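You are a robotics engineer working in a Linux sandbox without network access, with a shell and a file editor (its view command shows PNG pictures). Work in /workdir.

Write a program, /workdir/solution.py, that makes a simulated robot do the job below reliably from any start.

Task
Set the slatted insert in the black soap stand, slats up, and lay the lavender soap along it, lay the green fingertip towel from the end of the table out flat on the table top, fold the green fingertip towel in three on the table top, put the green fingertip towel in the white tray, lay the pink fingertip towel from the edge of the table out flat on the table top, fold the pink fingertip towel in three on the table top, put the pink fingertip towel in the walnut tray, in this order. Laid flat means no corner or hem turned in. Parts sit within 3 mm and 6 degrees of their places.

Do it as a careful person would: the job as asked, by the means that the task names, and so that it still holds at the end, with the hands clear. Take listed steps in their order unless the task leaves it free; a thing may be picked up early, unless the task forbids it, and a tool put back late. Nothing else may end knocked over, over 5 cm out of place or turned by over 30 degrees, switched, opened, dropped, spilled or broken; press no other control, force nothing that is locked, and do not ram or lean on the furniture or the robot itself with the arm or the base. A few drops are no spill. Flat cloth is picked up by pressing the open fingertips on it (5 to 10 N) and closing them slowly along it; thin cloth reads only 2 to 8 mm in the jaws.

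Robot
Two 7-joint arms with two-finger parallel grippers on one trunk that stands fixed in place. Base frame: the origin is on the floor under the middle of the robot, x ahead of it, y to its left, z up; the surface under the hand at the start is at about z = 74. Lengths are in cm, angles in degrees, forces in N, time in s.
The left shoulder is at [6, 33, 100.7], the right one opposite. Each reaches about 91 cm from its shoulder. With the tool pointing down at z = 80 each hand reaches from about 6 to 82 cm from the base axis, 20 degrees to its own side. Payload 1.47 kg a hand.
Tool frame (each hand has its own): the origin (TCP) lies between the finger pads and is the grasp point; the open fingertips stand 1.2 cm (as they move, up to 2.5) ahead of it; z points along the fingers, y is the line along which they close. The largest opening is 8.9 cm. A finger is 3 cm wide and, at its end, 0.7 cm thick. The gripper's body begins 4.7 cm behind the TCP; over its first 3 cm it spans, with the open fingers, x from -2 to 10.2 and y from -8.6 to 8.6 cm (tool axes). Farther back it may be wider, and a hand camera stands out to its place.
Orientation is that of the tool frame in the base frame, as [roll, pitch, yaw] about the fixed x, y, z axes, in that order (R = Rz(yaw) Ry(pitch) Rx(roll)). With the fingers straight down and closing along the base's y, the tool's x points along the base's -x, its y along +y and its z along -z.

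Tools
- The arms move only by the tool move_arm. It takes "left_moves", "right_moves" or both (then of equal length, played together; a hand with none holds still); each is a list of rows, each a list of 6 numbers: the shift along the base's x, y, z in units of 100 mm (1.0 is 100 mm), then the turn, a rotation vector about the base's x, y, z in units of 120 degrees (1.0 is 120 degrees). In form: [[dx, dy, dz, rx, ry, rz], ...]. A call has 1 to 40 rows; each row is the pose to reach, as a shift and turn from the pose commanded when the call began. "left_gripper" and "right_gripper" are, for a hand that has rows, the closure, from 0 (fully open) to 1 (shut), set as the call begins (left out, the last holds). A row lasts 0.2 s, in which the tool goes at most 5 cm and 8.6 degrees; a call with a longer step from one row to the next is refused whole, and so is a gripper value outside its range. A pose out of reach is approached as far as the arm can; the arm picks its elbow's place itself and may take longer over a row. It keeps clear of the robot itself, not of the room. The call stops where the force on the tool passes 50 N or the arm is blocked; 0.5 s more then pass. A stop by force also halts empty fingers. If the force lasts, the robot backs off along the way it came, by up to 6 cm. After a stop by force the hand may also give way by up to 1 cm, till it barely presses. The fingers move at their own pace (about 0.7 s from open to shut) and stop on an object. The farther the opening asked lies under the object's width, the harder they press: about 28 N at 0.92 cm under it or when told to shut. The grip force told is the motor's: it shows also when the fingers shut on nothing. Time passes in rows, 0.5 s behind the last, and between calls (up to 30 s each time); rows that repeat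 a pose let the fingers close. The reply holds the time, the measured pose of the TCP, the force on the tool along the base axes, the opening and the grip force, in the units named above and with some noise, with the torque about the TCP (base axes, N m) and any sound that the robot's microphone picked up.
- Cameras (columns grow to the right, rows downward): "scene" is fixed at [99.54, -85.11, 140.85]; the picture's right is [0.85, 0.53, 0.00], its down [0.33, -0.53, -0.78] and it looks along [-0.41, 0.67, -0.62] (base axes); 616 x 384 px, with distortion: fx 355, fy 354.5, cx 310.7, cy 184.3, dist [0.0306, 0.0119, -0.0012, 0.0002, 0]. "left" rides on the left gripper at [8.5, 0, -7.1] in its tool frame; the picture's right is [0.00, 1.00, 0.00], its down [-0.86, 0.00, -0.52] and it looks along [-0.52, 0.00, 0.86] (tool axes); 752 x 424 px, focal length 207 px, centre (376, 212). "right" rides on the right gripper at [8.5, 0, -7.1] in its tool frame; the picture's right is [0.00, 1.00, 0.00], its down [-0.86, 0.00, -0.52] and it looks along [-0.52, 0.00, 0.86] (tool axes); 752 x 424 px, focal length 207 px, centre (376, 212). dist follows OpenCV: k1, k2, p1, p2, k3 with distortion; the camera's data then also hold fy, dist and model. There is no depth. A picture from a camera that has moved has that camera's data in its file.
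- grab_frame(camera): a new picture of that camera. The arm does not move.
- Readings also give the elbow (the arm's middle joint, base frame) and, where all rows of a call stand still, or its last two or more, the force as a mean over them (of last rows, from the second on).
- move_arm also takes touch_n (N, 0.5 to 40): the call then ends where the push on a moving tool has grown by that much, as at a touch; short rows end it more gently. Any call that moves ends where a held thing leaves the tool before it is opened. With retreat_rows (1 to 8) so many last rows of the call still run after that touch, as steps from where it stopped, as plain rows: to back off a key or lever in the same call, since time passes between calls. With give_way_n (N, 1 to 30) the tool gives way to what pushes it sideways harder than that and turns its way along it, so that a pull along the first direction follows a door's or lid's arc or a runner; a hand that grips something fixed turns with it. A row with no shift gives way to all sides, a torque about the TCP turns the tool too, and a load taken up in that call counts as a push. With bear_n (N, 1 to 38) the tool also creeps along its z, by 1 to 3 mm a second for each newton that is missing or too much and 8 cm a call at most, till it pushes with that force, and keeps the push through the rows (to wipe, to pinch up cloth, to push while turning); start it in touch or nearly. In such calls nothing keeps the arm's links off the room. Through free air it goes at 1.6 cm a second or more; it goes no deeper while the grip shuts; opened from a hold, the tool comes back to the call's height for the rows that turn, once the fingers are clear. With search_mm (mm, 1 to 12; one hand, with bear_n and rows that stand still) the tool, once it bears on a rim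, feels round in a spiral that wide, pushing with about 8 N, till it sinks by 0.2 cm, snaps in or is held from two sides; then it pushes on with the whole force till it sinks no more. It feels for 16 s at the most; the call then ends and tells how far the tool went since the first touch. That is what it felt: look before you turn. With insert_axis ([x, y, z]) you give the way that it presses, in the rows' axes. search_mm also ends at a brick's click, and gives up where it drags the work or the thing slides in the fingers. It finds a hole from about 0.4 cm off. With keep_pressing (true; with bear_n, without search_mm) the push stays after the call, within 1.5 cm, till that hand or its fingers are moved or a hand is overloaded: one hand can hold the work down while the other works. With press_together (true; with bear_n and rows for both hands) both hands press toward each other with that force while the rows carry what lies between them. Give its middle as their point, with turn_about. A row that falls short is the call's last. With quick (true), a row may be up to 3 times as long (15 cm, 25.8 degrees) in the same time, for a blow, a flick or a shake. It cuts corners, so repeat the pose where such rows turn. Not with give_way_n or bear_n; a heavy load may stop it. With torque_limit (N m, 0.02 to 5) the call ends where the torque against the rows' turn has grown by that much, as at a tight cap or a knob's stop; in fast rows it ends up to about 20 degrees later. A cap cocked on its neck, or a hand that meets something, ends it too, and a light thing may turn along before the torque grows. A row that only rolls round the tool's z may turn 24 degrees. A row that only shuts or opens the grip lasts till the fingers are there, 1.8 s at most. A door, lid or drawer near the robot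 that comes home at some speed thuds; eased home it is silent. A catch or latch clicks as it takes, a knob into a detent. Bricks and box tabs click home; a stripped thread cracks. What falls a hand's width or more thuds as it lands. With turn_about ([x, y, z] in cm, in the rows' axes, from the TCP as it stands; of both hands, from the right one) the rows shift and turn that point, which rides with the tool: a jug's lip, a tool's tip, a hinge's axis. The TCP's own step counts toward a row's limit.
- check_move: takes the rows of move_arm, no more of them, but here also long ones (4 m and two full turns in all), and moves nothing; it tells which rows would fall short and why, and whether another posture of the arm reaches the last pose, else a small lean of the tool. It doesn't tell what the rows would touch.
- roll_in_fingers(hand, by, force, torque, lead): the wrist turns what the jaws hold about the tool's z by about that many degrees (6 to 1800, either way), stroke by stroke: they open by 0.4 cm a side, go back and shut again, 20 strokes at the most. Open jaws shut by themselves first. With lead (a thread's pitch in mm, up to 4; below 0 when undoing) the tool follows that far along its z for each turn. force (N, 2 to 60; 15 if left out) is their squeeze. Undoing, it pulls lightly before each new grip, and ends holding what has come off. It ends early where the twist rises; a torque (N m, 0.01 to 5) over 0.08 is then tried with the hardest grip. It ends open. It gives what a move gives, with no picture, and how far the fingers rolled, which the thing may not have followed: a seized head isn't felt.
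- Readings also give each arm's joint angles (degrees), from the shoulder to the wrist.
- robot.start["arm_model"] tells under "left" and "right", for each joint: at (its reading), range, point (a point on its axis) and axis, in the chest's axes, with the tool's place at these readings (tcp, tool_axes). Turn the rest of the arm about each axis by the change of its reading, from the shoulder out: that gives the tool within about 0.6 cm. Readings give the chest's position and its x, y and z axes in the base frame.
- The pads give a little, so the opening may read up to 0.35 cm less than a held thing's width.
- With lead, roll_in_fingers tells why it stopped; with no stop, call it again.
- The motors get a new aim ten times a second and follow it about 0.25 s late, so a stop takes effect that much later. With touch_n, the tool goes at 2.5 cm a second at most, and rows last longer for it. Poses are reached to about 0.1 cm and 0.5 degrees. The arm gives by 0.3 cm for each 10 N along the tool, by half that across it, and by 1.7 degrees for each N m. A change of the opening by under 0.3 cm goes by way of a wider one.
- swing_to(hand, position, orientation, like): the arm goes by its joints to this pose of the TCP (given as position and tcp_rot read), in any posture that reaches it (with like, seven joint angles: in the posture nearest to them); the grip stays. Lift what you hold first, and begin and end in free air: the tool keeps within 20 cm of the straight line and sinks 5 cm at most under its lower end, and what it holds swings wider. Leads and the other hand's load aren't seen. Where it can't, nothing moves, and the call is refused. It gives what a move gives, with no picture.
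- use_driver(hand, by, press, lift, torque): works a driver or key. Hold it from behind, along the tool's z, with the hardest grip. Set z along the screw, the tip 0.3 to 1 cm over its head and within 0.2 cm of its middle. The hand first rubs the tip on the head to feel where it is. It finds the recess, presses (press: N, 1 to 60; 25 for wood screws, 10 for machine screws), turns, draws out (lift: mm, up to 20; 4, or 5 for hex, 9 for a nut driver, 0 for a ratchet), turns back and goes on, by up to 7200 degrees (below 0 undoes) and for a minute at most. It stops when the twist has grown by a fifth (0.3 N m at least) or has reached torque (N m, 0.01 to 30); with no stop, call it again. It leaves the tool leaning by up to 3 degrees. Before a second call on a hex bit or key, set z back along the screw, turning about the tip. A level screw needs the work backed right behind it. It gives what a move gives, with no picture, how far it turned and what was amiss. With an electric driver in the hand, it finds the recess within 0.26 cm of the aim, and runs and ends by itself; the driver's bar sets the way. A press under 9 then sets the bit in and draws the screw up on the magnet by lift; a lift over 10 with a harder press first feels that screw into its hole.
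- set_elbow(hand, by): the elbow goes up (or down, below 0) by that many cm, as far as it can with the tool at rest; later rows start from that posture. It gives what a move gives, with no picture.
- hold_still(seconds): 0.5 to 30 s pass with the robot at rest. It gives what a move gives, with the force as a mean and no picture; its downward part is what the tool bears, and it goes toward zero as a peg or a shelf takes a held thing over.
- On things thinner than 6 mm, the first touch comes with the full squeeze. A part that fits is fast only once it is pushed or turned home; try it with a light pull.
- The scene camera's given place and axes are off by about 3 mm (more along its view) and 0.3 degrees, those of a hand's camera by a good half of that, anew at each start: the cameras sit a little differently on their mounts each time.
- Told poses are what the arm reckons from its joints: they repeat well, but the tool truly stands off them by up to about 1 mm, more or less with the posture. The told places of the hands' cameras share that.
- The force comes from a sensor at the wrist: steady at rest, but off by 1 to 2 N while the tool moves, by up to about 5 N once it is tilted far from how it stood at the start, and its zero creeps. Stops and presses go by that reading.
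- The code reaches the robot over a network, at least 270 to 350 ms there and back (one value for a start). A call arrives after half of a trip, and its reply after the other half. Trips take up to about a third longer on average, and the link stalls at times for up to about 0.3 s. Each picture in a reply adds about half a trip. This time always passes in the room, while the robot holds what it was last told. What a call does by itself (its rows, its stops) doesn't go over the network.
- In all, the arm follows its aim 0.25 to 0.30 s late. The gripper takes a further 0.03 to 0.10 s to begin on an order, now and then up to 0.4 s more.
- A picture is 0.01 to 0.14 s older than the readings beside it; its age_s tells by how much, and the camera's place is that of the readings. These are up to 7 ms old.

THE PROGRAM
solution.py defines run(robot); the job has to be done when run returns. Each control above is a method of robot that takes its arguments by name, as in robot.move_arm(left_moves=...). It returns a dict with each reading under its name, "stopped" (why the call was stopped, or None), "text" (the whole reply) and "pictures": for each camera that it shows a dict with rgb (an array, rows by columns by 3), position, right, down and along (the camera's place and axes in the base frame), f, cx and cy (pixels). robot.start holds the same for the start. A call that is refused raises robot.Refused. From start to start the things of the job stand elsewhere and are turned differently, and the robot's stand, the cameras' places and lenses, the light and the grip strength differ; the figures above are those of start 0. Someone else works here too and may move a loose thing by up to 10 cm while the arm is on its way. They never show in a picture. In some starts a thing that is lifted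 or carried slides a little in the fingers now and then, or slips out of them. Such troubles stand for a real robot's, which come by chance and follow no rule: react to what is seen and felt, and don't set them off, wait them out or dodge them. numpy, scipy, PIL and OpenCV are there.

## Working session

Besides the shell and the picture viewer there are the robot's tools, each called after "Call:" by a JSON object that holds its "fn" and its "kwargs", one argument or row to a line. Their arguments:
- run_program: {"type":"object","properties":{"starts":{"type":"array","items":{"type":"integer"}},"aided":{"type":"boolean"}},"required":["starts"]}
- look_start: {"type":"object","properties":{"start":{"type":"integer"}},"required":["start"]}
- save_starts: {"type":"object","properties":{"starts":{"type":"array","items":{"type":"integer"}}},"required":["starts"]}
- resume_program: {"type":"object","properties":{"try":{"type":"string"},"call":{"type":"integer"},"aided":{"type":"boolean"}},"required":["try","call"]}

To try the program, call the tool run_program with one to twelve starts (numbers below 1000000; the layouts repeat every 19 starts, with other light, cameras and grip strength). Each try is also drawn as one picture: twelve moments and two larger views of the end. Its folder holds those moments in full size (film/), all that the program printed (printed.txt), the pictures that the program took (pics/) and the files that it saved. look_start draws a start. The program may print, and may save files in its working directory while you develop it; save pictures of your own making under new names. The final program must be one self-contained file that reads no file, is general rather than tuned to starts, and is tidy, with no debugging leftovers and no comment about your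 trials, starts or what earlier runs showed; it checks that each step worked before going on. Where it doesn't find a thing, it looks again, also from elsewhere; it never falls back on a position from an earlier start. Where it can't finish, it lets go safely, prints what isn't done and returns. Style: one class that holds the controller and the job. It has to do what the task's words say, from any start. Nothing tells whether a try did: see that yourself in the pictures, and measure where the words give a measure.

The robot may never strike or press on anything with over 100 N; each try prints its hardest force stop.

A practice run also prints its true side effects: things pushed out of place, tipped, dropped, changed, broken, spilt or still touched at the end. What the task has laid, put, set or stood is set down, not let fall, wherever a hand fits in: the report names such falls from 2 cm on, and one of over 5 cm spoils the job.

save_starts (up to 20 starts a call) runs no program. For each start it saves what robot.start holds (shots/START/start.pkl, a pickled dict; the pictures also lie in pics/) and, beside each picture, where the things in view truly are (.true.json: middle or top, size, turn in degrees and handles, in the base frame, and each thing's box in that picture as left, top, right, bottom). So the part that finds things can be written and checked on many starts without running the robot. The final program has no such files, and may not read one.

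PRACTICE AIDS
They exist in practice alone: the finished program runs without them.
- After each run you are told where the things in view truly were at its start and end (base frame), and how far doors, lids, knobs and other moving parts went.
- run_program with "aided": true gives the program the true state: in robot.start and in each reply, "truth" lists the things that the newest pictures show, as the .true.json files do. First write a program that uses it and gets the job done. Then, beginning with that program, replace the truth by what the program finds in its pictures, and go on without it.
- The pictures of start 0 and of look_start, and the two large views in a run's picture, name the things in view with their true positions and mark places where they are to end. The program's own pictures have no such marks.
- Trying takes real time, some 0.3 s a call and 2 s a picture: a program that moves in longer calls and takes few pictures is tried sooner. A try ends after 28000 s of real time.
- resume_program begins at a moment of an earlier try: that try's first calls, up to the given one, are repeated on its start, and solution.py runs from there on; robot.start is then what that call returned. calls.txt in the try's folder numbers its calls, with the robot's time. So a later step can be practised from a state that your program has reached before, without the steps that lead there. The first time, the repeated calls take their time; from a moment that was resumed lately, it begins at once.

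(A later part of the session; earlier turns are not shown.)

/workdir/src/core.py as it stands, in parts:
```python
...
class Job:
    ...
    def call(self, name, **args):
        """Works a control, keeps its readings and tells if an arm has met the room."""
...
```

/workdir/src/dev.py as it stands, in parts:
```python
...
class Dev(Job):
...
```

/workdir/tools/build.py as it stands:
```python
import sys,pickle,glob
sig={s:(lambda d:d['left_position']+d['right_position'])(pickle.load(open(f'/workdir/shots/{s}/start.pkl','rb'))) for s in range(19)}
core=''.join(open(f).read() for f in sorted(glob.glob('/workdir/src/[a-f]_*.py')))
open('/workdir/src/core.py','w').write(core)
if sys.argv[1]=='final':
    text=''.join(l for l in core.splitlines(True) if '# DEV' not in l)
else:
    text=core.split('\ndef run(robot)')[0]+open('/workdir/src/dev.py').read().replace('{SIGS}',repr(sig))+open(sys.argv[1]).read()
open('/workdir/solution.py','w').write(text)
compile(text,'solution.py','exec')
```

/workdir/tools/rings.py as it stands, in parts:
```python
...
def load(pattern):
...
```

View /workdir/view/a.png

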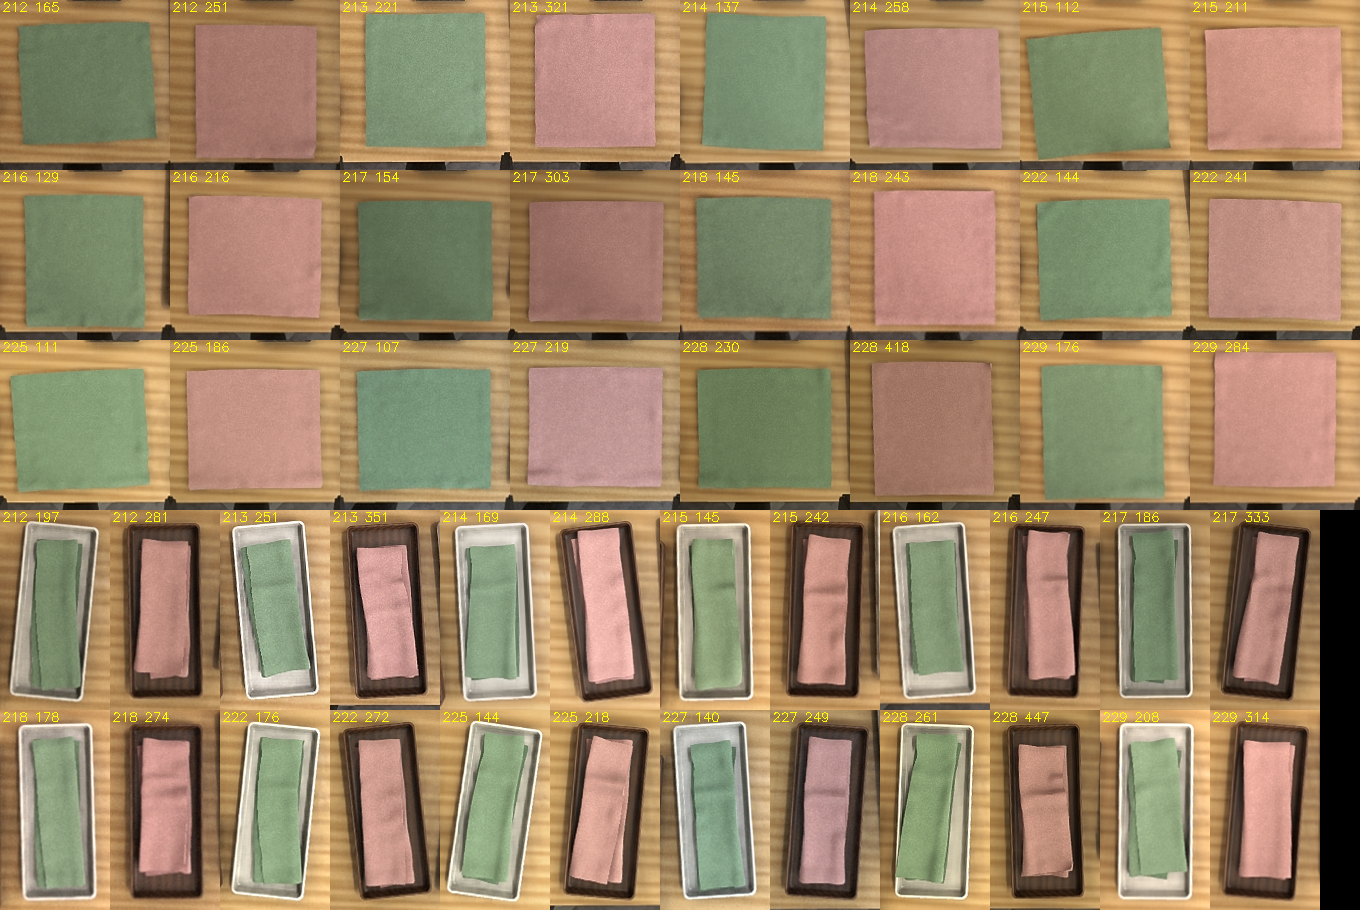

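```bash
cd /workdir && python3 - <<'E'
import cv2,json,numpy as np
T=[]
for f in ('runs/035_start228/pics/418_right','runs/035_start228/pics/447_right'):
    im=cv2.imread(f+'.png'); T.append(cv2.resize(im[50:270,266:486],None,fx=3,fy=3,interpolation=cv2.INTER_CUBIC))
cv2.imwrite('view/a.png',np.hstack(T))
E
```

```text
(no output)
```

View /workdir/view/a.png

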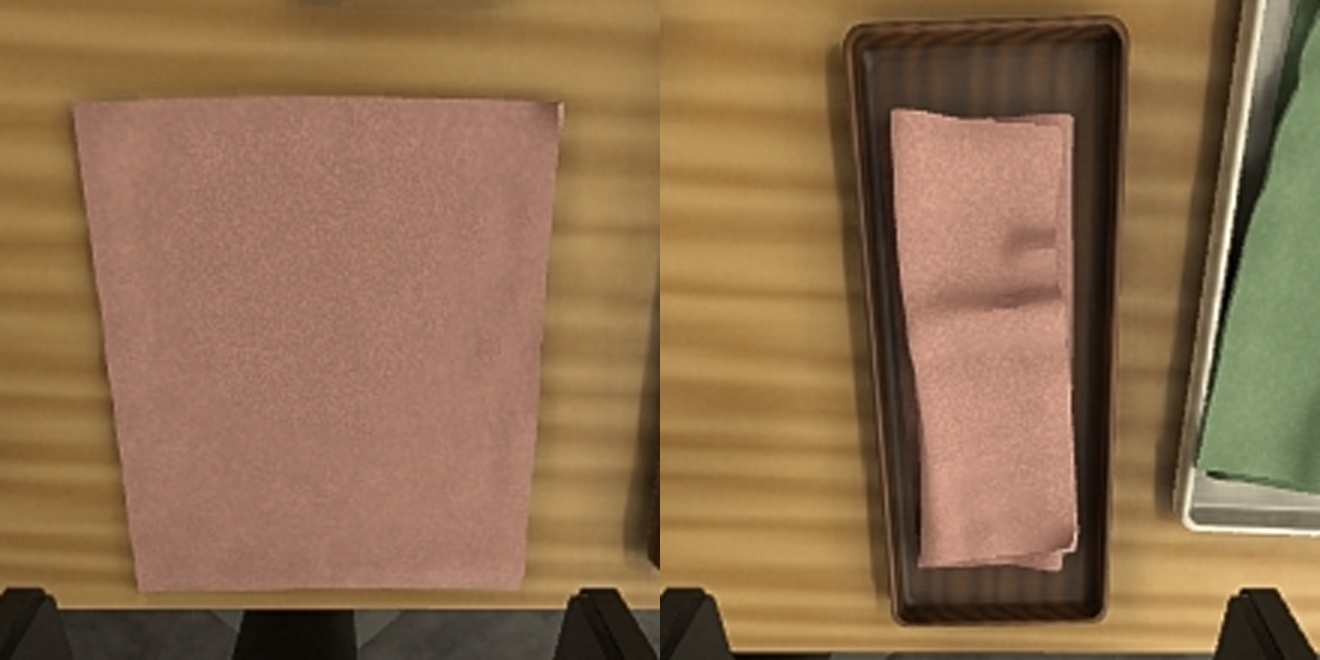

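Call:
{"fn": "run_program", "kwargs": {
  "starts": [230,231,232,233,235,236,237,239,240,242,245,246]
}}

```text
start 230: the program ran to its end; ended at 823 s after 352 calls; force stops 0; side effects: none; picture: runs/036_start230/film.png
truly, at the start (base frame, cm): slatted insert middle [55.8, 15.3, 74.8], turned 2.0 degrees; lavender soap middle [61.6, -9.9, 75.1], turned 27.0 degrees; fingertip towel middle [63.7, 35.3, 76.6], its own corners [[68.6, 34.5, 74.3], [63.5, 26.4, 74.3], [57.0, 27.3, 74.3], [71.7, 39.7, 74.3]], 23% lying open; table top top [70.0, -20.5, 74.0], turned -90.0 degrees; tray white top [51.9, -42.3, 74.6], turned -2.0 degrees; fingertip towel middle [45.8, 35.6, 75.8], its own corners [[48.7, 43.1, 74.3], [54.6, 33.4, 74.2], [33.9, 33.1, 74.3], [46.9, 40.4, 77.2]], 37% lying open; tray walnut top [50.4, -24.0, 74.6], turned -5.0 degrees; walnut tray middle [50.4, -24.0, 75.3], turned -5.0 degrees; soap stand middle [67.0, 1.5, 74.9], turned -90.0 degrees; white tray middle [51.9, -42.3, 75.3], turned -2.0 degrees
truly, at the end (base frame, cm): slatted insert middle [67.1, 1.6, 75.8], turned -90.0 degrees; lavender soap middle [67.2, 1.7, 77.8], turned 90.0 degrees; fingertip towel middle [50.7, -42.0, 75.6], its own corners [[36.1, -39.1, 76.8], [64.9, -38.0, 76.2], [64.6, -46.6, 74.9], [35.4, -43.8, 75.0]], 36% lying open; table top top [70.0, -20.5, 74.0], turned -90.0 degrees; tray white top [51.9, -42.3, 74.6], turned -2.0 degrees; fingertip towel middle [50.3, -24.1, 75.6], its own corners [[37.0, -18.5, 75.0], [38.0, -26.8, 78.4], [61.8, -29.9, 76.5], [63.2, -20.0, 74.9]], 34% lying open; tray walnut top [50.4, -24.0, 74.6], turned -5.0 degrees; walnut tray middle [50.4, -24.0, 75.3], turned -5.0 degrees; white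 tray middle [51.9, -42.3, 75.3], turned -2.0 degrees; soap stand middle [67.0, 1.5, 74.9], turned -90.0 degrees

start 231: the program ran to its end; ended at 510 s after 202 calls; force stops 0; side effects: none; picture: runs/036_start231/film.png
truly, at the start (base frame, cm): slatted insert middle [79.4, 11.5, 74.8], turned 10.0 degrees; lavender soap middle [70.8, -9.5, 75.1], turned 151.0 degrees; fingertip towel middle [58.7, 30.4, 76.5], its own corners [[63.5, 29.6, 74.3], [58.5, 21.5, 74.3], [51.8, 22.4, 74.3], [66.7, 34.7, 74.3]], 23% lying open; table top top [65.0, -25.5, 74.0], turned -90.0 degrees; tray white top [49.1, -48.5, 74.6], turned -5.0 degrees; fingertip towel middle [35.0, 28.2, 76.0], its own corners [[38.3, 35.8, 74.3], [44.0, 27.9, 74.3], [23.0, 23.2, 74.3], [36.1, 33.5, 76.7]], 34% lying open; tray walnut top [44.9, -28.6, 74.6], turned 1.0 degrees; soap stand middle [62.0, -3.5, 74.9], turned -90.0 degrees; walnut tray middle [44.9, -28.6, 75.3], turned 1.0 degrees
truly, at the end (base frame, cm): slatted insert middle [62.0, -3.5, 75.8], turned 89.0 degrees; lavender soap middle [62.1, -3.5, 77.8], turned -90.0 degrees; fingertip towel middle [47.9, -49.1, 75.5], its own corners [[32.9, -52.2, 74.9], [62.0, -54.4, 75.0], [62.1, -45.9, 76.3], [33.4, -45.8, 76.7]], 37% lying open; table top top [65.0, -25.5, 74.0], turned -90.0 degrees; tray white top [49.1, -48.5, 74.6], turned -5.0 degrees; fingertip towel middle [45.3, -28.3, 75.6], its own corners [[30.0, -24.9, 74.9], [59.1, -23.2, 74.9], [59.6, -32.5, 76.3], [31.3, -32.7, 76.4]], 35% lying open; tray walnut top [44.9, -28.6, 74.6], turned 1.0 degrees; walnut tray middle [44.9, -28.6, 75.3], turned 1.0 degrees; soap stand middle [62.0, -3.5, 74.9], turned -90.0 degrees;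 white tray middle [49.1, -48.5, 75.3], turned -5.0 degrees

start 232: the program ran to its end; ended at 603 s after 232 calls; force stops 0; side effects: none; picture: runs/036_start232/film.png
truly, at the start (base frame, cm): slatted insert middle [50.8, 7.8, 74.8], turned 95.0 degrees; lavender soap middle [73.0, -6.9, 75.1], turned 41.0 degrees; fingertip towel middle [58.7, 30.4, 76.5], its own corners [[63.5, 29.6, 74.3], [58.5, 21.5, 74.3], [51.8, 22.4, 74.3], [66.7, 34.7, 74.3]], 23% lying open; table top top [65.0, -25.5, 74.0], turned -90.0 degrees; tray white top [44.0, -47.4, 74.6], turned 5.0 degrees; fingertip towel middle [35.0, 28.2, 76.0], its own corners [[38.3, 35.8, 74.3], [44.0, 27.9, 74.3], [23.0, 23.2, 74.3], [36.1, 33.5, 76.7]], 34% lying open; tray walnut top [42.4, -28.3, 74.6], turned 3.0 degrees; white tray middle [44.0, -47.4, 75.3], turned 5.0 degrees; blue pyjama top middle [62.4, -79.9, 76.9], its own corners (two of the hem, then the upper outer ends) [[67.2, -81.9, 74.2], [60.7, -81.4, 74.1], [53.9, -82.0, 74.1], [68.9, -76.2, 74.1]], the middle of its top edge [56.9, -78.5, 76.2], 20% lying open; walnut tray middle [42.4, -28.3, 75.3], turned 3.0 degrees
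truly, at the end (base frame, cm): slatted insert middle [62.0, -3.5, 75.8], turned 90.0 degrees; lavender soap middle [62.0, -3.4, 77.8], turned 90.0 degrees; fingertip towel middle [44.0, -47.6, 75.5], its own corners [[56.2, -41.4, 76.4], [56.5, -51.7, 74.9], [30.0, -51.8, 74.9], [30.8, -46.2, 76.5]], 37% lying open; table top top [65.0, -25.5, 74.0], turned -90.0 degrees; tray white top [44.0, -47.4, 74.6], turned 5.0 degrees; fingertip towel middle [42.1, -28.2, 75.6], its own corners [[54.6, -31.9, 76.3], [54.4, -22.1, 75.0], [28.2, -24.2, 74.9], [30.9, -34.5, 77.0]], 35% lying open; tray walnut top [42.4, -28.3, 74.6], turned 3.0 degrees; walnut tray middle [42.4, -28.3, 75.3], turned 3.0 degrees; white tray middle [44.0, -47.4, 75.3], turned 5.0 degrees; soap stand middle [62.0, -3.5, 74.9], turned -90.0 degrees

start 233: the program ran to its end; ended at 513 s after 198 calls; force stops 0; side effects: none; picture: runs/036_start233/film.png
truly, at the start (base frame, cm): slatted insert middle [61.6, 18.2, 74.8], turned -45.0 degrees; lavender soap middle [76.0, 10.2, 75.1], turned 77.0 degrees; fingertip towel middle [63.7, 35.3, 76.5], its own corners [[68.6, 34.5, 74.3], [63.5, 26.4, 74.3], [56.8, 27.4, 74.3], [71.7, 39.6, 74.3]], 23% lying open; table top top [70.0, -20.5, 74.0], turned -90.0 degrees; tray white top [52.7, -42.6, 74.6], turned 3.0 degrees; fingertip towel middle [40.0, 33.2, 76.0], its own corners [[43.3, 40.8, 74.3], [49.0, 32.9, 74.3], [28.0, 28.2, 74.3], [41.1, 38.4, 76.7]], 34% lying open; tray walnut top [50.4, -22.9, 74.6], turned 7.0 degrees; walnut tray middle [50.4, -22.9, 75.3], turned 7.0 degrees; soap stand middle [67.0, 1.5, 74.9], turned -90.0 degrees; white tray middle [52.7, -42.6, 75.3], turned 3.0 degrees
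truly, at the end (base frame, cm): slatted insert middle [67.1, 1.5, 75.8], turned -90.0 degrees; lavender soap middle [67.1, 1.5, 77.8], turned -90.0 degrees; fingertip towel middle [52.0, -42.8, 75.5], its own corners [[36.6, -45.9, 74.9], [66.2, -47.0, 74.9], [65.6, -37.4, 76.4], [37.3, -41.1, 76.5]], 37% lying open; table top top [70.0, -20.5, 74.0], turned -90.0 degrees; tray white top [52.7, -42.6, 74.6], turned 3.0 degrees; fingertip towel middle [51.6, -22.2, 75.5], its own corners [[36.9, -19.4, 74.9], [39.4, -28.2, 76.9], [65.6, -24.9, 76.2], [63.2, -15.6, 74.9]], 35% lying open; tray walnut top [50.4, -22.9, 74.6], turned 7.0 degrees; walnut tray middle [50.4, -22.9, 75.3], turned 7.0 degrees; white tray middle [52.7, -42.6, 75.3], turned 3.0 degrees; soap stand middle [67.0, 1.5, 74.9], turned -90.0 degrees

start 235: the program ran to its end; ended at 595 s after 238 calls; force stops 0; side effects: none; picture: runs/036_start235/film.png
truly, at the start (base frame, cm): slatted insert middle [79.6, 5.3, 74.8], turned 53.0 degrees; lavender soap middle [57.4, 2.7, 75.1], turned -6.0 degrees; fingertip towel middle [63.7, 35.4, 76.5], its own corners [[68.5, 34.6, 74.3], [63.5, 26.5, 74.3], [56.8, 27.4, 74.3], [71.7, 39.7, 74.3]], 23% lying open; table top top [70.0, -20.5, 74.0], turned -90.0 degrees; tray white top [47.1, -42.2, 74.6], turned 4.0 degrees; fingertip towel middle [40.0, 33.2, 76.0], its own corners [[43.3, 40.8, 74.3], [49.0, 32.9, 74.3], [28.0, 28.2, 74.3], [41.1, 38.5, 76.7]], 34% lying open; tray walnut top [49.6, -22.2, 74.6], turned -2.0 degrees; walnut tray middle [49.6, -22.2, 75.3], turned -2.0 degrees; soap stand middle [67.0, 1.5, 74.9], turned -90.0 degrees; white tray middle [47.1, -42.2, 75.3], turned 4.0 degrees
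truly, at the end (base frame, cm): slatted insert middle [67.0, 1.5, 75.8], turned -89.0 degrees; lavender soap middle [66.9, 1.6, 77.8], turned -89.0 degrees; fingertip towel middle [46.3, -42.6, 75.5], its own corners [[33.1, -48.9, 74.9], [33.7, -39.0, 76.8], [59.7, -37.8, 75.9], [59.2, -46.6, 74.9]], 36% lying open; table top top [70.0, -20.5, 74.0], turned -90.0 degrees; tray white top [47.1, -42.2, 74.6], turned 4.0 degrees; fingertip towel middle [50.2, -22.2, 75.6], its own corners [[62.5, -16.5, 74.9], [62.7, -26.4, 76.4], [38.0, -27.6, 76.9], [36.2, -18.0, 74.9]], 34% lying open; tray walnut top [49.6, -22.2, 74.6], turned -2.0 degrees; walnut tray middle [49.6, -22.2, 75.3], turned -2.0 degrees; white tray middle [47.1, -42.2, 75.3], turned 4.0 degrees; soap stand middle [66.9, 1.5, 74.9], turned -89.0 degrees

start 236: the program ran to its end; ended at 586 s after 232 calls; force stops 0; side effects: none; picture: runs/036_start236/film.png
truly, at the start (base frame, cm): slatted insert middle [81.8, 9.1, 74.8], turned -71.0 degrees; lavender soap middle [60.2, 12.8, 75.1], turned 88.0 degrees; fingertip towel middle [63.7, 35.3, 76.5], its own corners [[68.6, 34.5, 74.3], [63.5, 26.4, 74.3], [56.8, 27.4, 74.3], [71.7, 39.6, 74.3]], 23% lying open; table top top [70.0, -20.5, 74.0], turned -90.0 degrees; tray white top [53.1, -43.8, 74.6], turned 0.0 degrees; fingertip towel middle [44.6, 33.1, 75.9], its own corners [[48.2, 40.7, 74.3], [54.2, 32.7, 74.3], [32.6, 30.2, 74.3], [41.7, 46.8, 74.3]], 40% lying open; tray walnut top [51.0, -23.2, 74.6], turned -6.0 degrees; walnut tray middle [51.0, -23.2, 75.3], turned -6.0 degrees; soap stand middle [67.0, 1.5, 74.9], turned -90.0 degrees
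truly, at the end (base frame, cm): slatted insert middle [67.0, 1.4, 75.8], turned -90.0 degrees; lavender soap middle [67.0, 1.5, 77.8], turned 90.0 degrees; fingertip towel middle [52.7, -44.2, 75.5], its own corners [[37.5, -47.1, 74.9], [66.8, -49.1, 74.9], [66.7, -40.0, 76.5], [38.3, -41.2, 76.8]], 36% lying open; table top top [70.0, -20.5, 74.0], turned -90.0 degrees; tray white top [53.1, -43.8, 74.6], turned 0.0 degrees; fingertip towel middle [51.0, -23.4, 75.5], its own corners [[62.4, -29.1, 76.1], [64.3, -19.5, 75.1], [38.3, -16.7, 75.0], [39.0, -27.8, 75.7]], 36% lying open; tray walnut top [51.0, -23.2, 74.6], turned -6.0 degrees; walnut tray middle [51.0, -23.2, 75.3], turned -6.0 degrees; white tray middle [53.1, -43.8, 75.3], turned 0.0 degrees; soap stand middle [67.0, 1.5, 74.9], turned -90.0 degrees

start 237: the program ran to its end; ended at 1065 s after 413 calls; force stops 0; side effects: none; picture: runs/036_start237/film.png
truly, at the start (base frame, cm): slatted insert middle [63.8, 15.3, 74.8], turned -13.0 degrees; lavender soap middle [71.7, -13.3, 75.1], turned 40.0 degrees; fingertip towel middle [63.7, 35.3, 76.5], its own corners [[68.6, 34.5, 74.3], [63.5, 26.4, 74.3], [56.8, 27.4, 74.3], [71.7, 39.6, 74.3]], 23% lying open; table top top [70.0, -20.5, 74.0], turned -90.0 degrees; tray white top [51.9, -44.0, 74.6], turned 1.0 degrees; fingertip towel middle [40.0, 33.2, 76.0], its own corners [[43.3, 40.8, 74.3], [49.0, 32.9, 74.3], [28.0, 28.2, 74.3], [41.1, 38.4, 76.7]], 34% lying open; tray walnut top [48.5, -25.0, 74.6], turned 0.0 degrees; white tray middle [51.9, -44.0, 75.3], turned 1.0 degrees; walnut tray middle [48.5, -25.0, 75.3], turned 0.0 degrees; blue pyjama top middle [67.4, -75.0, 76.9], its own corners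 (two of the hem, then the upper outer ends) [[72.2, -77.0, 74.2], [65.6, -76.4, 74.1], [58.8, -77.0, 74.1], [73.9, -71.2, 74.1]], the middle of its top edge [61.9, -73.5, 76.2], 20% lying open
truly, at the end (base frame, cm): slatted insert middle [67.0, 1.5, 75.8], turned -90.0 degrees; lavender soap middle [67.1, 1.6, 77.8], turned 90.0 degrees; fingertip towel middle [52.3, -44.2, 75.5], its own corners [[65.1, -39.2, 76.6], [64.8, -48.8, 74.9], [38.1, -47.8, 74.9], [39.3, -41.7, 76.3]], 36% lying open; table top top [70.0, -20.5, 74.0], turned -90.0 degrees; tray white top [51.9, -44.0, 74.6], turned 1.0 degrees; fingertip towel middle [49.1, -24.5, 75.6], its own corners [[63.1, -29.2, 76.7], [34.5, -26.2, 76.7], [33.8, -21.4, 74.9], [63.1, -19.7, 74.9]], 36% lying open; tray walnut top [48.5, -25.0, 74.6], turned 0.0 degrees; walnut tray middle [48.5, -25.0, 75.3], turned 0.0 degrees; white tray middle [51.9, -44.0, 75.3], turned 1.0 degrees; soap stand middle [67.0, 1.5, 74.9], turned -90.0 degrees

start 239: the program ran to its end; ended at 630 s after 247 calls; force stops 0; side effects: none; picture: runs/036_start239/film.png
truly, at the start (base frame, cm): slatted insert middle [52.8, 18.9, 74.8], turned 79.0 degrees; lavender soap middle [52.6, -2.9, 75.1], turned -159.0 degrees; fingertip towel middle [58.7, 40.4, 76.5], its own corners [[63.5, 39.6, 74.3], [58.5, 31.5, 74.3], [51.8, 32.4, 74.3], [66.7, 44.7, 74.3]], 23% lying open; table top top [65.0, -15.5, 74.0], turned -90.0 degrees; tray white top [48.6, -38.6, 74.6], turned -2.0 degrees; fingertip towel middle [35.0, 38.2, 76.0], its own corners [[38.3, 45.8, 74.3], [44.0, 37.9, 74.3], [23.0, 33.2, 74.3], [36.1, 43.5, 76.7]], 34% lying open; tray walnut top [45.7, -18.3, 74.6], turned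 2.0 degrees; walnut tray middle [45.7, -18.3, 75.3], turned 2.0 degrees; soap stand middle [62.0, 6.5, 74.9], turned -90.0 degrees
truly, at the end (base frame, cm): slatted insert middle [62.0, 6.6, 75.8], turned 90.0 degrees; lavender soap middle [62.0, 6.5, 77.8], turned -90.0 degrees; fingertip towel middle [47.6, -38.9, 75.6], its own corners [[33.7, -35.6, 77.5], [61.8, -35.1, 76.5], [61.2, -43.8, 74.9], [32.1, -40.1, 74.9]], 36% lying open; table top top [65.0, -15.5, 74.0], turned -90.0 degrees; tray white top [48.6, -38.6, 74.6], turned -2.0 degrees; fingertip towel middle [46.6, -18.1, 75.6], its own corners [[32.1, -14.5, 74.9], [34.3, -21.4, 78.0], [59.8, -22.7, 76.6], [58.8, -12.7, 74.9]], 36% lying open; tray walnut top [45.7, -18.3, 74.6], turned 2.0 degrees; walnut tray middle [45.7, -18.3, 75.3], turned 2.0 degrees; white tray middle [48.6, -38.6, 75.3], turned -2.0 degrees; soap stand middle [62.0, 6.5, 74.9], turned -90.0 degrees

start 240: the program ran to its end; ended at 546 s after 208 calls; force stops 0; side effects: none; picture: runs/036_start240/film.png
truly, at the start (base frame, cm): slatted insert middle [51.0, 7.0, 74.8], turned 7.0 degrees; lavender soap middle [53.0, -10.3, 75.1], turned -43.0 degrees; fingertip towel middle [58.7, 30.4, 76.5], its own corners [[63.5, 29.6, 74.3], [58.5, 21.5, 74.3], [51.8, 22.4, 74.3], [66.7, 34.7, 74.3]], 23% lying open; table top top [65.0, -25.5, 74.0], turned -90.0 degrees; tray white top [41.5, -48.8, 74.6], turned -1.0 degrees; fingertip towel middle [35.0, 28.2, 76.0], its own corners [[38.3, 35.8, 74.3], [44.0, 27.9, 74.3], [23.0, 23.2, 74.3], [36.1, 33.5, 76.7]], 34% lying open; tray walnut top [44.6, -27.6, 74.6], turned 9.0 degrees; soap stand middle [62.0, -3.5, 74.9], turned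 -90.0 degrees; walnut tray middle [44.6, -27.6, 75.3], turned 9.0 degrees
truly, at the end (base frame, cm): slatted insert middle [62.0, -3.5, 75.8], turned -90.0 degrees; lavender soap middle [62.0, -3.4, 77.8], turned 90.0 degrees; fingertip towel middle [41.5, -49.8, 75.6], its own corners [[54.8, -45.5, 76.3], [54.2, -54.6, 74.9], [27.7, -53.8, 74.9], [28.7, -46.5, 76.5]], 36% lying open; table top top [65.0, -25.5, 74.0], turned -90.0 degrees; tray white top [41.5, -48.8, 74.6], turned -1.0 degrees; fingertip towel middle [45.9, -26.8, 75.5], its own corners [[58.9, -29.7, 76.8], [58.2, -20.1, 75.0], [32.3, -23.3, 74.9], [33.9, -32.5, 77.1]], 35% lying open; tray walnut top [44.6, -27.6, 74.6], turned 9.0 degrees; walnut tray middle [44.6, -27.6, 75.3], turned 9.0 degrees; soap stand middle [62.0, -3.5, 74.9], turned -90.0 degrees; white tray middle [41.5, -48.8, 75.3], turned -1.0 degrees

start 242: the program ran to its end; ended at 926 s after 358 calls; force stops 0; side effects: none; picture: runs/036_start242/film.png
truly, at the start (base frame, cm): slatted insert middle [67.2, 23.1, 74.8], turned -61.0 degrees; lavender soap middle [71.4, -10.4, 75.1], turned 173.0 degrees; fingertip towel middle [63.7, 40.4, 76.5], its own corners [[68.5, 39.6, 74.3], [63.5, 31.5, 74.3], [56.8, 32.4, 74.3], [71.7, 44.7, 74.3]], 23% lying open; table top top [70.0, -15.5, 74.0], turned -90.0 degrees; tray white top [51.9, -36.3, 74.6], turned -9.0 degrees; fingertip towel middle [40.0, 38.2, 76.0], its own corners [[43.3, 45.8, 74.3], [49.0, 37.9, 74.3], [28.0, 33.2, 74.3], [41.1, 43.5, 76.7]], 34% lying open; tray walnut top [47.8, -16.2, 74.6], turned -5.0 degrees; walnut tray middle [47.8, -16.2, 75.3], turned -5.0 degrees; soap stand middle [67.0, 6.5, 74.9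], turned -90.0 degrees; white tray middle [51.9, -36.3, 75.3], turned -9.0 degrees
truly, at the end (base frame, cm): slatted insert middle [67.1, 6.5, 75.8], turned -90.0 degrees; lavender soap middle [67.0, 6.4, 77.8], turned -91.0 degrees; fingertip towel middle [50.7, -36.1, 75.5], its own corners [[36.8, -30.5, 76.7], [65.3, -33.9, 76.2], [64.5, -42.4, 74.9], [35.5, -38.6, 75.0]], 35% lying open; table top top [70.0, -15.5, 74.0], turned -90.0 degrees; tray white top [51.9, -36.3, 74.6], turned -9.0 degrees; fingertip towel middle [48.0, -16.4, 75.6], its own corners [[34.3, -11.4, 75.3], [35.5, -18.6, 78.0], [60.5, -22.4, 76.4], [60.7, -12.2, 74.9]], 36% lying open; tray walnut top [47.8, -16.2, 74.6], turned -5.0 degrees; walnut tray middle [47.8, -16.2, 75.3], turned -5.0 degrees; white tray middle [51.9, -36.3, 75.3], turned -9.0 degrees; soap stand middle [67.0, 6.5, 74.9], turned -90.0 degrees

start 245: the program did not end by itself; ended at 259 s after 115 calls; force stops 1, the hardest at 50 N; side effects: the physics blew up; wallx+ is still touched; towel green is still touched; pressed on tiled wall with the arm or base; pressed on wally+ with the arm or base; pressed on wallx+ with the arm or base; picture: runs/036_start245/film.png
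truly, at the start (base frame, cm): slatted insert middle [65.1, -9.0, 74.8], turned -174.0 degrees; lavender soap middle [77.4, -13.0, 75.1], turned -122.0 degrees; fingertip towel middle [63.7, 35.3, 76.5], its own corners [[68.6, 34.5, 74.3], [63.5, 26.4, 74.3], [56.8, 27.4, 74.3], [71.7, 39.6, 74.3]], 23% lying open; table top top [70.0, -20.5, 74.0], turned -90.0 degrees; tray white top [48.8, -41.3, 74.6], turned -2.0 degrees; fingertip towel middle [44.9, 37.7, 75.8], its own corners [[48.1, 45.1, 74.3], [54.6, 35.6, 74.3], [32.9, 35.0, 74.3], [46.5, 42.2, 75.8]], 36% lying open; tray walnut top [50.8, -23.0, 74.6], turned 3.0 degrees; blue pyjama top middle [67.4, -75.0, 76.9], its own corners (two of the hem, then the upper outer ends) [[72.2, -77.0, 74.2], [65.6, -76.4, 74.1], [58.8, -77.0, 74.1], [73.9, -71.2, 74.1]], the middle of its top edge [61.9, -73.5, 76.2], 20% lying open; white tray middle [48.8, -41.3, 75.3], turned -2.0 degrees
Warning: the right forearm leant on something, up to 10677387816 N

start 246: the program ran to its end; ended at 585 s after 238 calls; force stops 0; side effects: none; picture: runs/036_start246/film.png
truly, at the start (base frame, cm): slatted insert middle [57.6, -6.4, 74.8], turned 76.0 degrees; lavender soap middle [71.3, -34.7, 75.1], turned -65.0 degrees; fingertip towel middle [58.7, 10.4, 76.5], its own corners [[63.6, 9.6, 74.3], [58.5, 1.5, 74.3], [51.8, 2.4, 74.3], [66.7, 14.7, 74.3]], 23% lying open; table top top [65.0, -45.5, 74.0], turned -90.0 degrees; tray white top [48.5, -67.9, 74.6], turned 4.0 degrees; fingertip towel middle [35.0, 8.2, 76.0], its own corners [[38.3, 15.8, 74.3], [44.0, 7.9, 74.3], [23.0, 3.2, 74.3], [36.1, 13.5, 76.7]], 34% lying open; tray walnut top [43.1, -49.1, 74.6], turned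 -4.0 degrees; walnut tray middle [43.1, -49.1, 75.3], turned -4.0 degrees; soap stand middle [62.0, -23.5, 74.9], turned -90.0 degrees
truly, at the end (base frame, cm): slatted insert middle [62.0, -23.4, 75.8], turned 91.0 degrees; lavender soap middle [62.1, -23.5, 77.8], turned 90.0 degrees; fingertip towel middle [48.4, -68.0, 75.5], its own corners [[34.1, -72.9, 74.9], [63.3, -71.9, 75.1], [62.2, -63.0, 76.3], [33.7, -65.8, 76.9]], 36% lying open; table top top [65.0, -45.5, 74.0], turned -90.0 degrees; tray white top [48.5, -67.9, 74.6], turned 4.0 degrees; fingertip towel middle [43.1, -49.2, 75.6], its own corners [[56.7, -54.3, 76.4], [28.8, -52.2, 76.1], [28.4, -44.4, 74.9], [57.7, -45.7, 74.9]], 35% lying open; tray walnut top [43.1, -49.1, 74.6], turned -4.0 degrees; soap stand middle [62.0, -23.5, 74.9], turned -90.0 degrees; walnut tray middle [43.1, -49.1, 75.3], turned -4.0 degrees
```

```bash
cd /workdir; tail -22 runs/036_start245/calls.txt | tr '\n' ';'; ls runs/036_start245/pics | grep png | tail -8; ls runs/036_start245/film; cat runs/036_start245/printed.txt; wc -c runs/036_*/printed.txt | awk '{printf "%s ",$1}'
```

```text
94 203.7 s move_arm;95 207.0 s swing_to;96 209.7 s move_arm;97 212.6 s swing_to;98 215.9 s move_arm;99 216.2 s grab_frame;100 221.0 s move_arm;101 223.0 s move_arm;102 224.6 s move_arm;103 231.1 s move_arm;104 234.4 s move_arm;105 236.3 s move_arm;106 238.2 s move_arm;107 241.4 s swing_to;108 242.8 s move_arm;109 245.7 s swing_to;110 248.0 s move_arm;111 248.4 s grab_frame;112 252.9 s move_arm;113 253.2 s grab_frame;114 256.0 s move_arm;115 258.8 s move_arm;072_left.png
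079_left.png
082_left.png
091_right.png
109_right.png
126_right.png
141_right.png
143_right.png
00_0s.png
01_28s.png
02_40s.png
03_56s.png
04_73s.png
05_94s.png
06_107s.png
07_129s.png
08_153s.png
09_184s.png
10_207s.png
11_248s.png
Warning: the right forearm leant on something, up to 10677387816 N
0 0 0 0 0 0 0 0 0 0 67 0 67 
```

View /workdir/runs/036_start245/film.png

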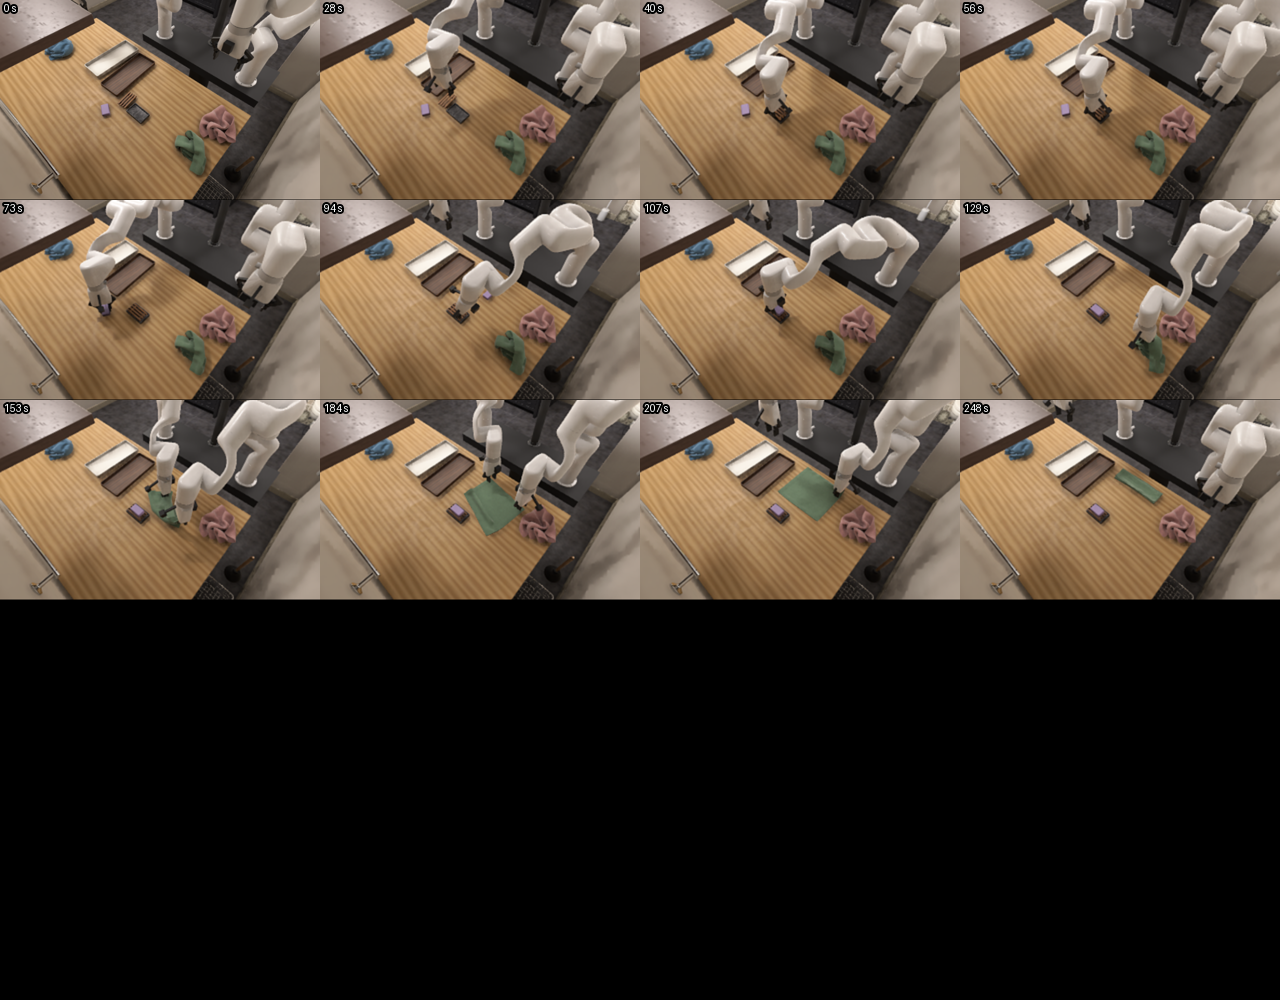

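```bash
cd /workdir && cat exp/carry.py | head -40; cat > exp/e17.py <<'E'
def run(robot):
    J = Dev(robot)
    print(robot.start['text'])
    J.call('grab_frame', camera='right'); J.call('grab_frame', camera='scene')
    for k in range(14):
        r = J.call('move_arm', right_moves=[[0, 0, -0.025, 0, 0, 0]], touch_n=4)
        print(k, r['right_position'], r['right_contact_force'], r['right_torque'], r['right_finger_gap'], r['stopped'], flush=True)
        if r['stopped']: break
    J.call('grab_frame', camera='right')
E
python3 tools/build.py exp/e17.py
```

```text
class X(Dev):
    def vary(self):
        self.far, self.deep = 36, 2.0
    def carry(self, routes, speed=16):
        ok = super().carry(routes, speed); self.snap()
        return ok
    def go(self, colour, ring, case, side=-1):
        c, g, r, f, s, stages = case
        place, D, W = self.box(ring); a = place[2]; L = LONG if W > 28.8 else SHORT
        out = side * direction(a + 90); spot = ring[(ring - place[:2]) @ out > W / 2 - 3].mean(0)
        end = spot + (W / 2 - (spot - place[:2]) @ out) * out
        spot = end + (c - g / 2 * np.cos(np.radians(r))) * out
        self.travel({'right': [*spot, 3.2, -180 + a, 0, r * side]}, g)
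        self.move({'right': [[*spot, -0.3]]}, speed=2.5, touch_n=4)
        if s:
            spot = spot - s * out
            self.move({'right': [[*spot, self.pose('right')[2]]]}, speed=2.5, bear_n=f)
        for o in stages: self.jaws(['right'], o, bear_n=f)
        self.holding.add('right'); g0 = self.gap('right')
        self.carry({"right": [[*(spot - 6 * out), 10]]})
        self.lay_in_tray(out, L, TRAY[colour]); ok = self.lies_in_tray(colour, L)
        print(case, side, g0, ok, self.neat(colour))
    def neat(self, colour):
        t = self.places[TRAY[colour]]; w = [w for w in self.truth if 'towel' in w['name'] and distance(w['centre'], t) < 10][0]
        c = np.array(w['own_corners'])[:, :2] - t[:2]
        return np.round(np.c_[c @ direction(t[2]), c @ direction(t[2] + 90)], 1).tolist(), w['lies_open']
```

View /workdir/runs/036_start245/pics/143_right.png

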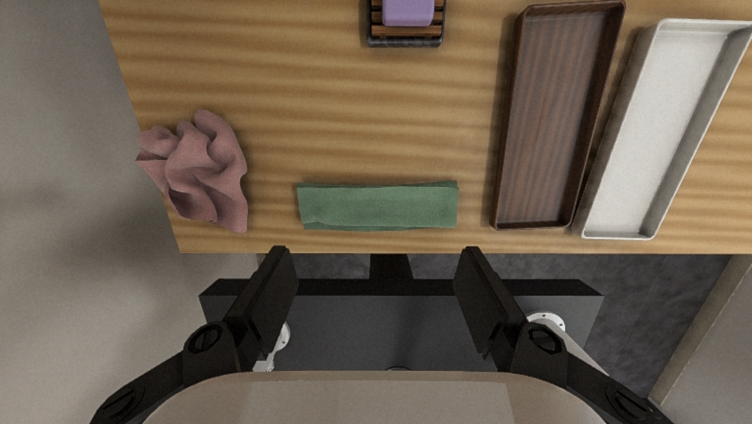

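Call:
{"fn": "resume_program", "kwargs": {
  "try": "036_start245",
  "call": 114,
  "aided": true
}}

```text
start 245: the program ran to its end; ended at 272 s after 16 calls; force stops 1, the hardest at 50 N; side effects: the physics blew up; wallx+ is still touched; towel green is still touched; pressed on tiled wall with the arm or base; pressed on wally+ with the arm or base; pressed on wallx+ with the arm or base; picture: runs/037_start245/film.png
truly, at the start (base frame, cm): slatted insert middle [65.1, -9.0, 74.8], turned -174.0 degrees; lavender soap middle [77.4, -13.0, 75.1], turned -122.0 degrees; fingertip towel middle [63.7, 35.3, 76.5], its own corners [[68.6, 34.5, 74.3], [63.5, 26.4, 74.3], [56.8, 27.4, 74.3], [71.7, 39.6, 74.3]], 23% lying open; table top top [70.0, -20.5, 74.0], turned -90.0 degrees; tray white top [48.8, -41.3, 74.6], turned -2.0 degrees; fingertip towel middle [44.9, 37.7, 75.8], its own corners [[48.1, 45.1, 74.3], [54.6, 35.6, 74.3], [32.9, 35.0, 74.3], [46.5, 42.2, 75.8]], 36% lying open; tray walnut top [50.8, -23.0, 74.6], turned 3.0 degrees; blue pyjama top middle [67.4, -75.0, 76.9], its own corners (two of the hem, then the upper outer ends) [[72.2, -77.0, 74.2], [65.6, -76.4, 74.1], [58.8, -77.0, 74.1], [73.9, -71.2, 74.1]], the middle of its top edge [61.9, -73.5, 76.2], 20% lying open; white tray middle [48.8, -41.3, 75.3], turned -2.0 degrees
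truly, at the end (base frame, cm): slatted insert middle [68.0, 13.5, 34.7], turned -90.0 degrees; lavender soap middle [76.0, 13.5, 35.0], turned -90.0 degrees; fingertip towel middle [37.7, 5.4, 75.0], its own corners [[41.5, -9.2, 76.4], [41.7, 20.2, 76.5], [32.5, 20.2, 74.3], [33.4, -9.3, 74.8]], 37% lying open; table top top [70.0, -20.5, 74.0], turned -90.0 degrees; fingertip towel middle [44.9, 37.7, 75.8], its own corners [[48.1, 45.1, 74.3], [54.6, 35.6, 74.3], [32.9, 35.0, 74.3], [46.5, 42.2, 75.8]], 36% lying open
time: 256.0
left_position: [41.97, 43.74, 101.45]
left_tcp_rot: [179.7, -0.2, 0.0]
left_contact_force: [-0.4, 0.1, -0.5]
left_torque: [0.0, -0.06, 0.01]
left_finger_gap: 8.05
left_grasp_force: 0.1
left_joint angles: [5.8, -21.2, -19.6, 128.9, -7.0, 71.1, -10.2]
left_elbow: [0.22, 35.41, 129.8]
right_position: [37.93, 18.0, 79.62]
right_tcp_rot: [166.5, 0.1, 0.5]
right_contact_force: [-0.2, -0.2, 0.1]
right_torque: [0.05, -0.02, -0.01]
right_finger_gap: 7.94
right_grasp_force: 0.0
right_joint angles: [44.0, 48.7, 24.3, 76.1, -25.5, 72.4, 72.9]
right_elbow: [22.58, -14.0, 116.4]
left joints allow a turn about the tool's z of: [220.0, -200.0]
right joints allow a turn about the tool's z of: [130.0, -260.0]
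chest position: [-0.01, -0.01, 100.69]
chest axes: [[1.0, 0.0, 0.0], [0.0, 1.0, 0.0], [0.0, 0.0, 1.0]]
stops so far: 1, the hardest at 50 N
0 [37.95, 18.0, 79.31] [0.1, -0.3, -0.1] [0.05, 0.01, -0.01] 7.94 None
1 [37.97, 18.0, 79.11] [0.1, -0.2, 0.2] [0.04, 0.01, 0.0] 7.94 None
2 [37.96, 18.0, 78.9] [0.2, -0.1, 0.4] [0.04, 0.02, -0.01] 7.94 None
3 [37.95, 18.01, 78.58] [0.1, 0.0, 0.2] [0.01, 0.02, -0.01] 7.94 None
4 [37.97, 18.01, 78.38] [0.3, 0.0, 0.2] [0.01, 0.04, -0.01] 7.94 None
5 [37.98, 18.02, 78.08] [-0.1, 0.1, 0.2] [0.0, -0.02, -0.01] 7.94 None
6 [37.98, 18.03, 77.87] [0.1, -0.1, 0.2] [0.04, 0.02, -0.01] 7.94 None
7 [37.98, 18.0, 77.62] [0.2, -0.1, 0.2] [0.03, 0.02, 0.0] 7.94 None
8 [37.97, 18.02, 77.35] [0.2, -0.3, 0.0] [0.05, 0.03, -0.01] 7.94 None
9 [37.98, 18.02, 77.16] [0.1, 0.0, 0.0] [0.0, 0.01, -0.01] 7.94 None
10 [38.0, 17.99, 76.79] [0.4, -0.3, 0.1] [0.06, 0.06, -0.02] 7.94 None
11 [38.02, 18.03, 76.68] [0.4, -0.2, 0.4] [0.04, 0.04, -0.02] 7.94 None
12 [37.97, 18.0, 76.59] [0.1, -0.1, 0.1] [0.02, 0.01, -0.01] 7.94 stopped in row 1 (right hand): the force on the tool changed by as much as was asked; the commanded pose now lies on the row's line, as far along as the tool got
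```

```bash
cd /workdir; awk '{printf "%s:%s(%.1f) ", $1, substr($4,1,1), $2-t; t=$2}' runs/036_start245/calls.txt; echo; awk 'NR>45 && NR<120{printf "%s:%s(%.1f) ", $1, substr($4,1,1), $2-t} {t=$2}' runs/034_start207/calls.txt; ls runs/037_start245; cat runs/037_start245/log.txt | tail -5 | cut -c1-400; python3 - <<'E'
import glob,json,cv2,numpy as np
T=[]
for f in sorted(glob.glob('runs/036_start245/pics/*_[lr]*.json'))[4:]:
    j=json.load(open(f)); im=cv2.imread(f[:-4]+'png')[:300,176:576]; im=cv2.resize(im,None,fx=.7,fy=.7,interpolation=cv2.INTER_AREA)
    cv2.putText(im,f.split('/')[-1][:5]+str(np.round(j['position'])),(2,14),0,0.5,(0,255,255),1); T.append(im)
T+=[0*T[0]]*(-len(T)%5)
cv2.imwrite('view/a.png',np.vstack([np.hstack(T[i:i+5]) for i in range(0,len(T),5)]))
E
```

```text
1:s(4.3) 2:s(3.5) 3:m(2.1) 4:g(0.3) 5:g(0.4) 6:m(12.0) 7:g(0.3) 8:m(4.7) 9:g(0.3) 10:m(2.6) 11:m(1.6) 12:m(1.9) 13:m(3.4) 14:g(0.3) 15:m(1.8) 16:m(2.3) 17:m(1.6) 18:m(1.4) 19:m(1.7) 20:g(0.3) 21:m(1.8) 22:m(1.7) 23:m(1.7) 24:m(1.4) 25:g(0.3) 26:m(1.9) 27:m(2.1) 28:m(1.7) 29:m(1.2) 30:m(1.9) 31:g(0.3) 32:m(1.8) 33:g(0.3) 34:m(2.5) 35:g(0.3) 36:m(1.7) 37:m(2.1) 38:m(1.7) 39:m(2.8) 40:g(0.5) 41:m(1.5) 42:m(1.9) 43:m(3.4) 44:m(1.5) 45:m(1.8) 46:m(1.8) 47:m(2.1) 48:m(3.6) 49:g(0.3) 50:m(3.9) 51:g(0.3) 52:m(1.6) 53:m(2.1) 54:m(1.7) 55:m(3.5) 56:g(0.3) 57:m(1.5) 58:m(2.3) 59:m(1.7) 60:m(1.3) 61:m(1.8) 62:g(0.3) 63:m(3.7) 64:g(0.3) 65:m(2.6) 66:m(2.7) 67:m(2.8) 68:m(4.7) 69:m(4.1) 70:m(3.7) 71:g(0.3) 72:m(3.4) 73:m(1.9) 74:m(6.3) 75:m(4.0) 76:m(1.5) 77:m(3.9) 78:m(1.5) 79:m(1.8) 80:m(1.9) 81:s(2.6) 82:m(2.8) 83:s(2.4) 84:m(3.2) 85:g(0.4) 86:m(5.2) 87:m(2.0) 88:m(1.7) 89:m(2.6) 90:m(3.3) 91:m(1.9) 92:m(4.1) 93:m(1.9) 94:m(1.8) 95:s(3.3) 96:m(2.7) 97:s(2.9) 98:m(3.3) 99:g(0.3) 100:m(4.8) 101:m(2.0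) 102:m(1.6) 103:m(6.5) 104:m(3.3) 105:m(1.9) 106:m(1.9) 107:s(3.2) 108:m(1.4) 109:s(2.9) 110:m(2.3) 111:g(0.4) 112:m(4.5) 113:g(0.3) 114:m(2.8) 115:m(2.8) 
46:g(0.4) 47:m(3.9) 48:g(0.4) 49:m(2.6) 50:m(2.8) 51:m(2.5) 52:m(4.7) 53:m(4.1) 54:m(3.2) 55:g(0.3) 56:m(1.9) 57:m(2.0) 58:s(2.7) 59:m(1.9) 60:s(2.2) 61:m(3.4) 62:g(0.4) 63:m(3.4) 64:m(2.9) 65:m(2.3) 66:m(4.9) 67:m(4.1) 68:m(3.0) 69:g(0.4) 70:m(1.8) 71:m(2.0) 72:s(2.7) 73:m(2.0) 74:s(2.1) 75:m(3.3) 76:g(0.4) 77:m(4.3) 78:m(2.8) 79:m(2.8) 80:m(4.7) 81:m(4.2) 82:m(3.1) 83:g(0.4) 84:m(3.0) 85:m(2.1) 86:m(2.6) 87:m(3.6) 88:m(1.9) 89:m(3.2) 90:m(1.3) 91:m(2.0) 92:m(2.0) 93:s(2.1) 94:m(1.9) 95:s(1.7) 96:m(2.7) 97:g(0.4) 98:m(4.6) 99:m(2.0) 100:m(1.8) 101:m(6.3) 102:m(2.9) 103:m(2.3) 104:m(4.3) 105:m(2.0) 106:m(1.9) 107:s(3.3) 108:m(1.9) 109:s(2.9) 110:m(3.4) 111:g(0.4) 112:m(4.9) 113:m(2.0) 114:m(1.7) 115:m(6.4) 116:m(3.4) 117:m(1.9) 118:m(2.0) 119:s(3.3) calls.txt
film
film.png
log.txt
p001_right.pkl
p002_scene.pkl
p016_right.pkl
pics
printed.txt
solution.py
[   9 267.8 #12] mv run<<module> 1 R[38.0, 17.5, 0.8] F[0.1, 0.0, 0.0] g7.94 
[  10 269.0 #13] mv run<<module> 1 R[38.0, 17.4, 0.4] F[0.4, -0.3, 0.1] g7.94 
[  13 270.1 #14] mv run<<module> 1 R[38.0, 17.5, 0.3] F[0.4, -0.2, 0.4] g7.94 
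[  25 271.6 #15] mv run<<module> 1 R[38.0, 17.4, 0.2] F[0.1, -0.1, 0.1] g7.94 stopped in row 1 (right hand): TOUCH
[  30 271.6 #16] pic right run<<module><_run_code []
```

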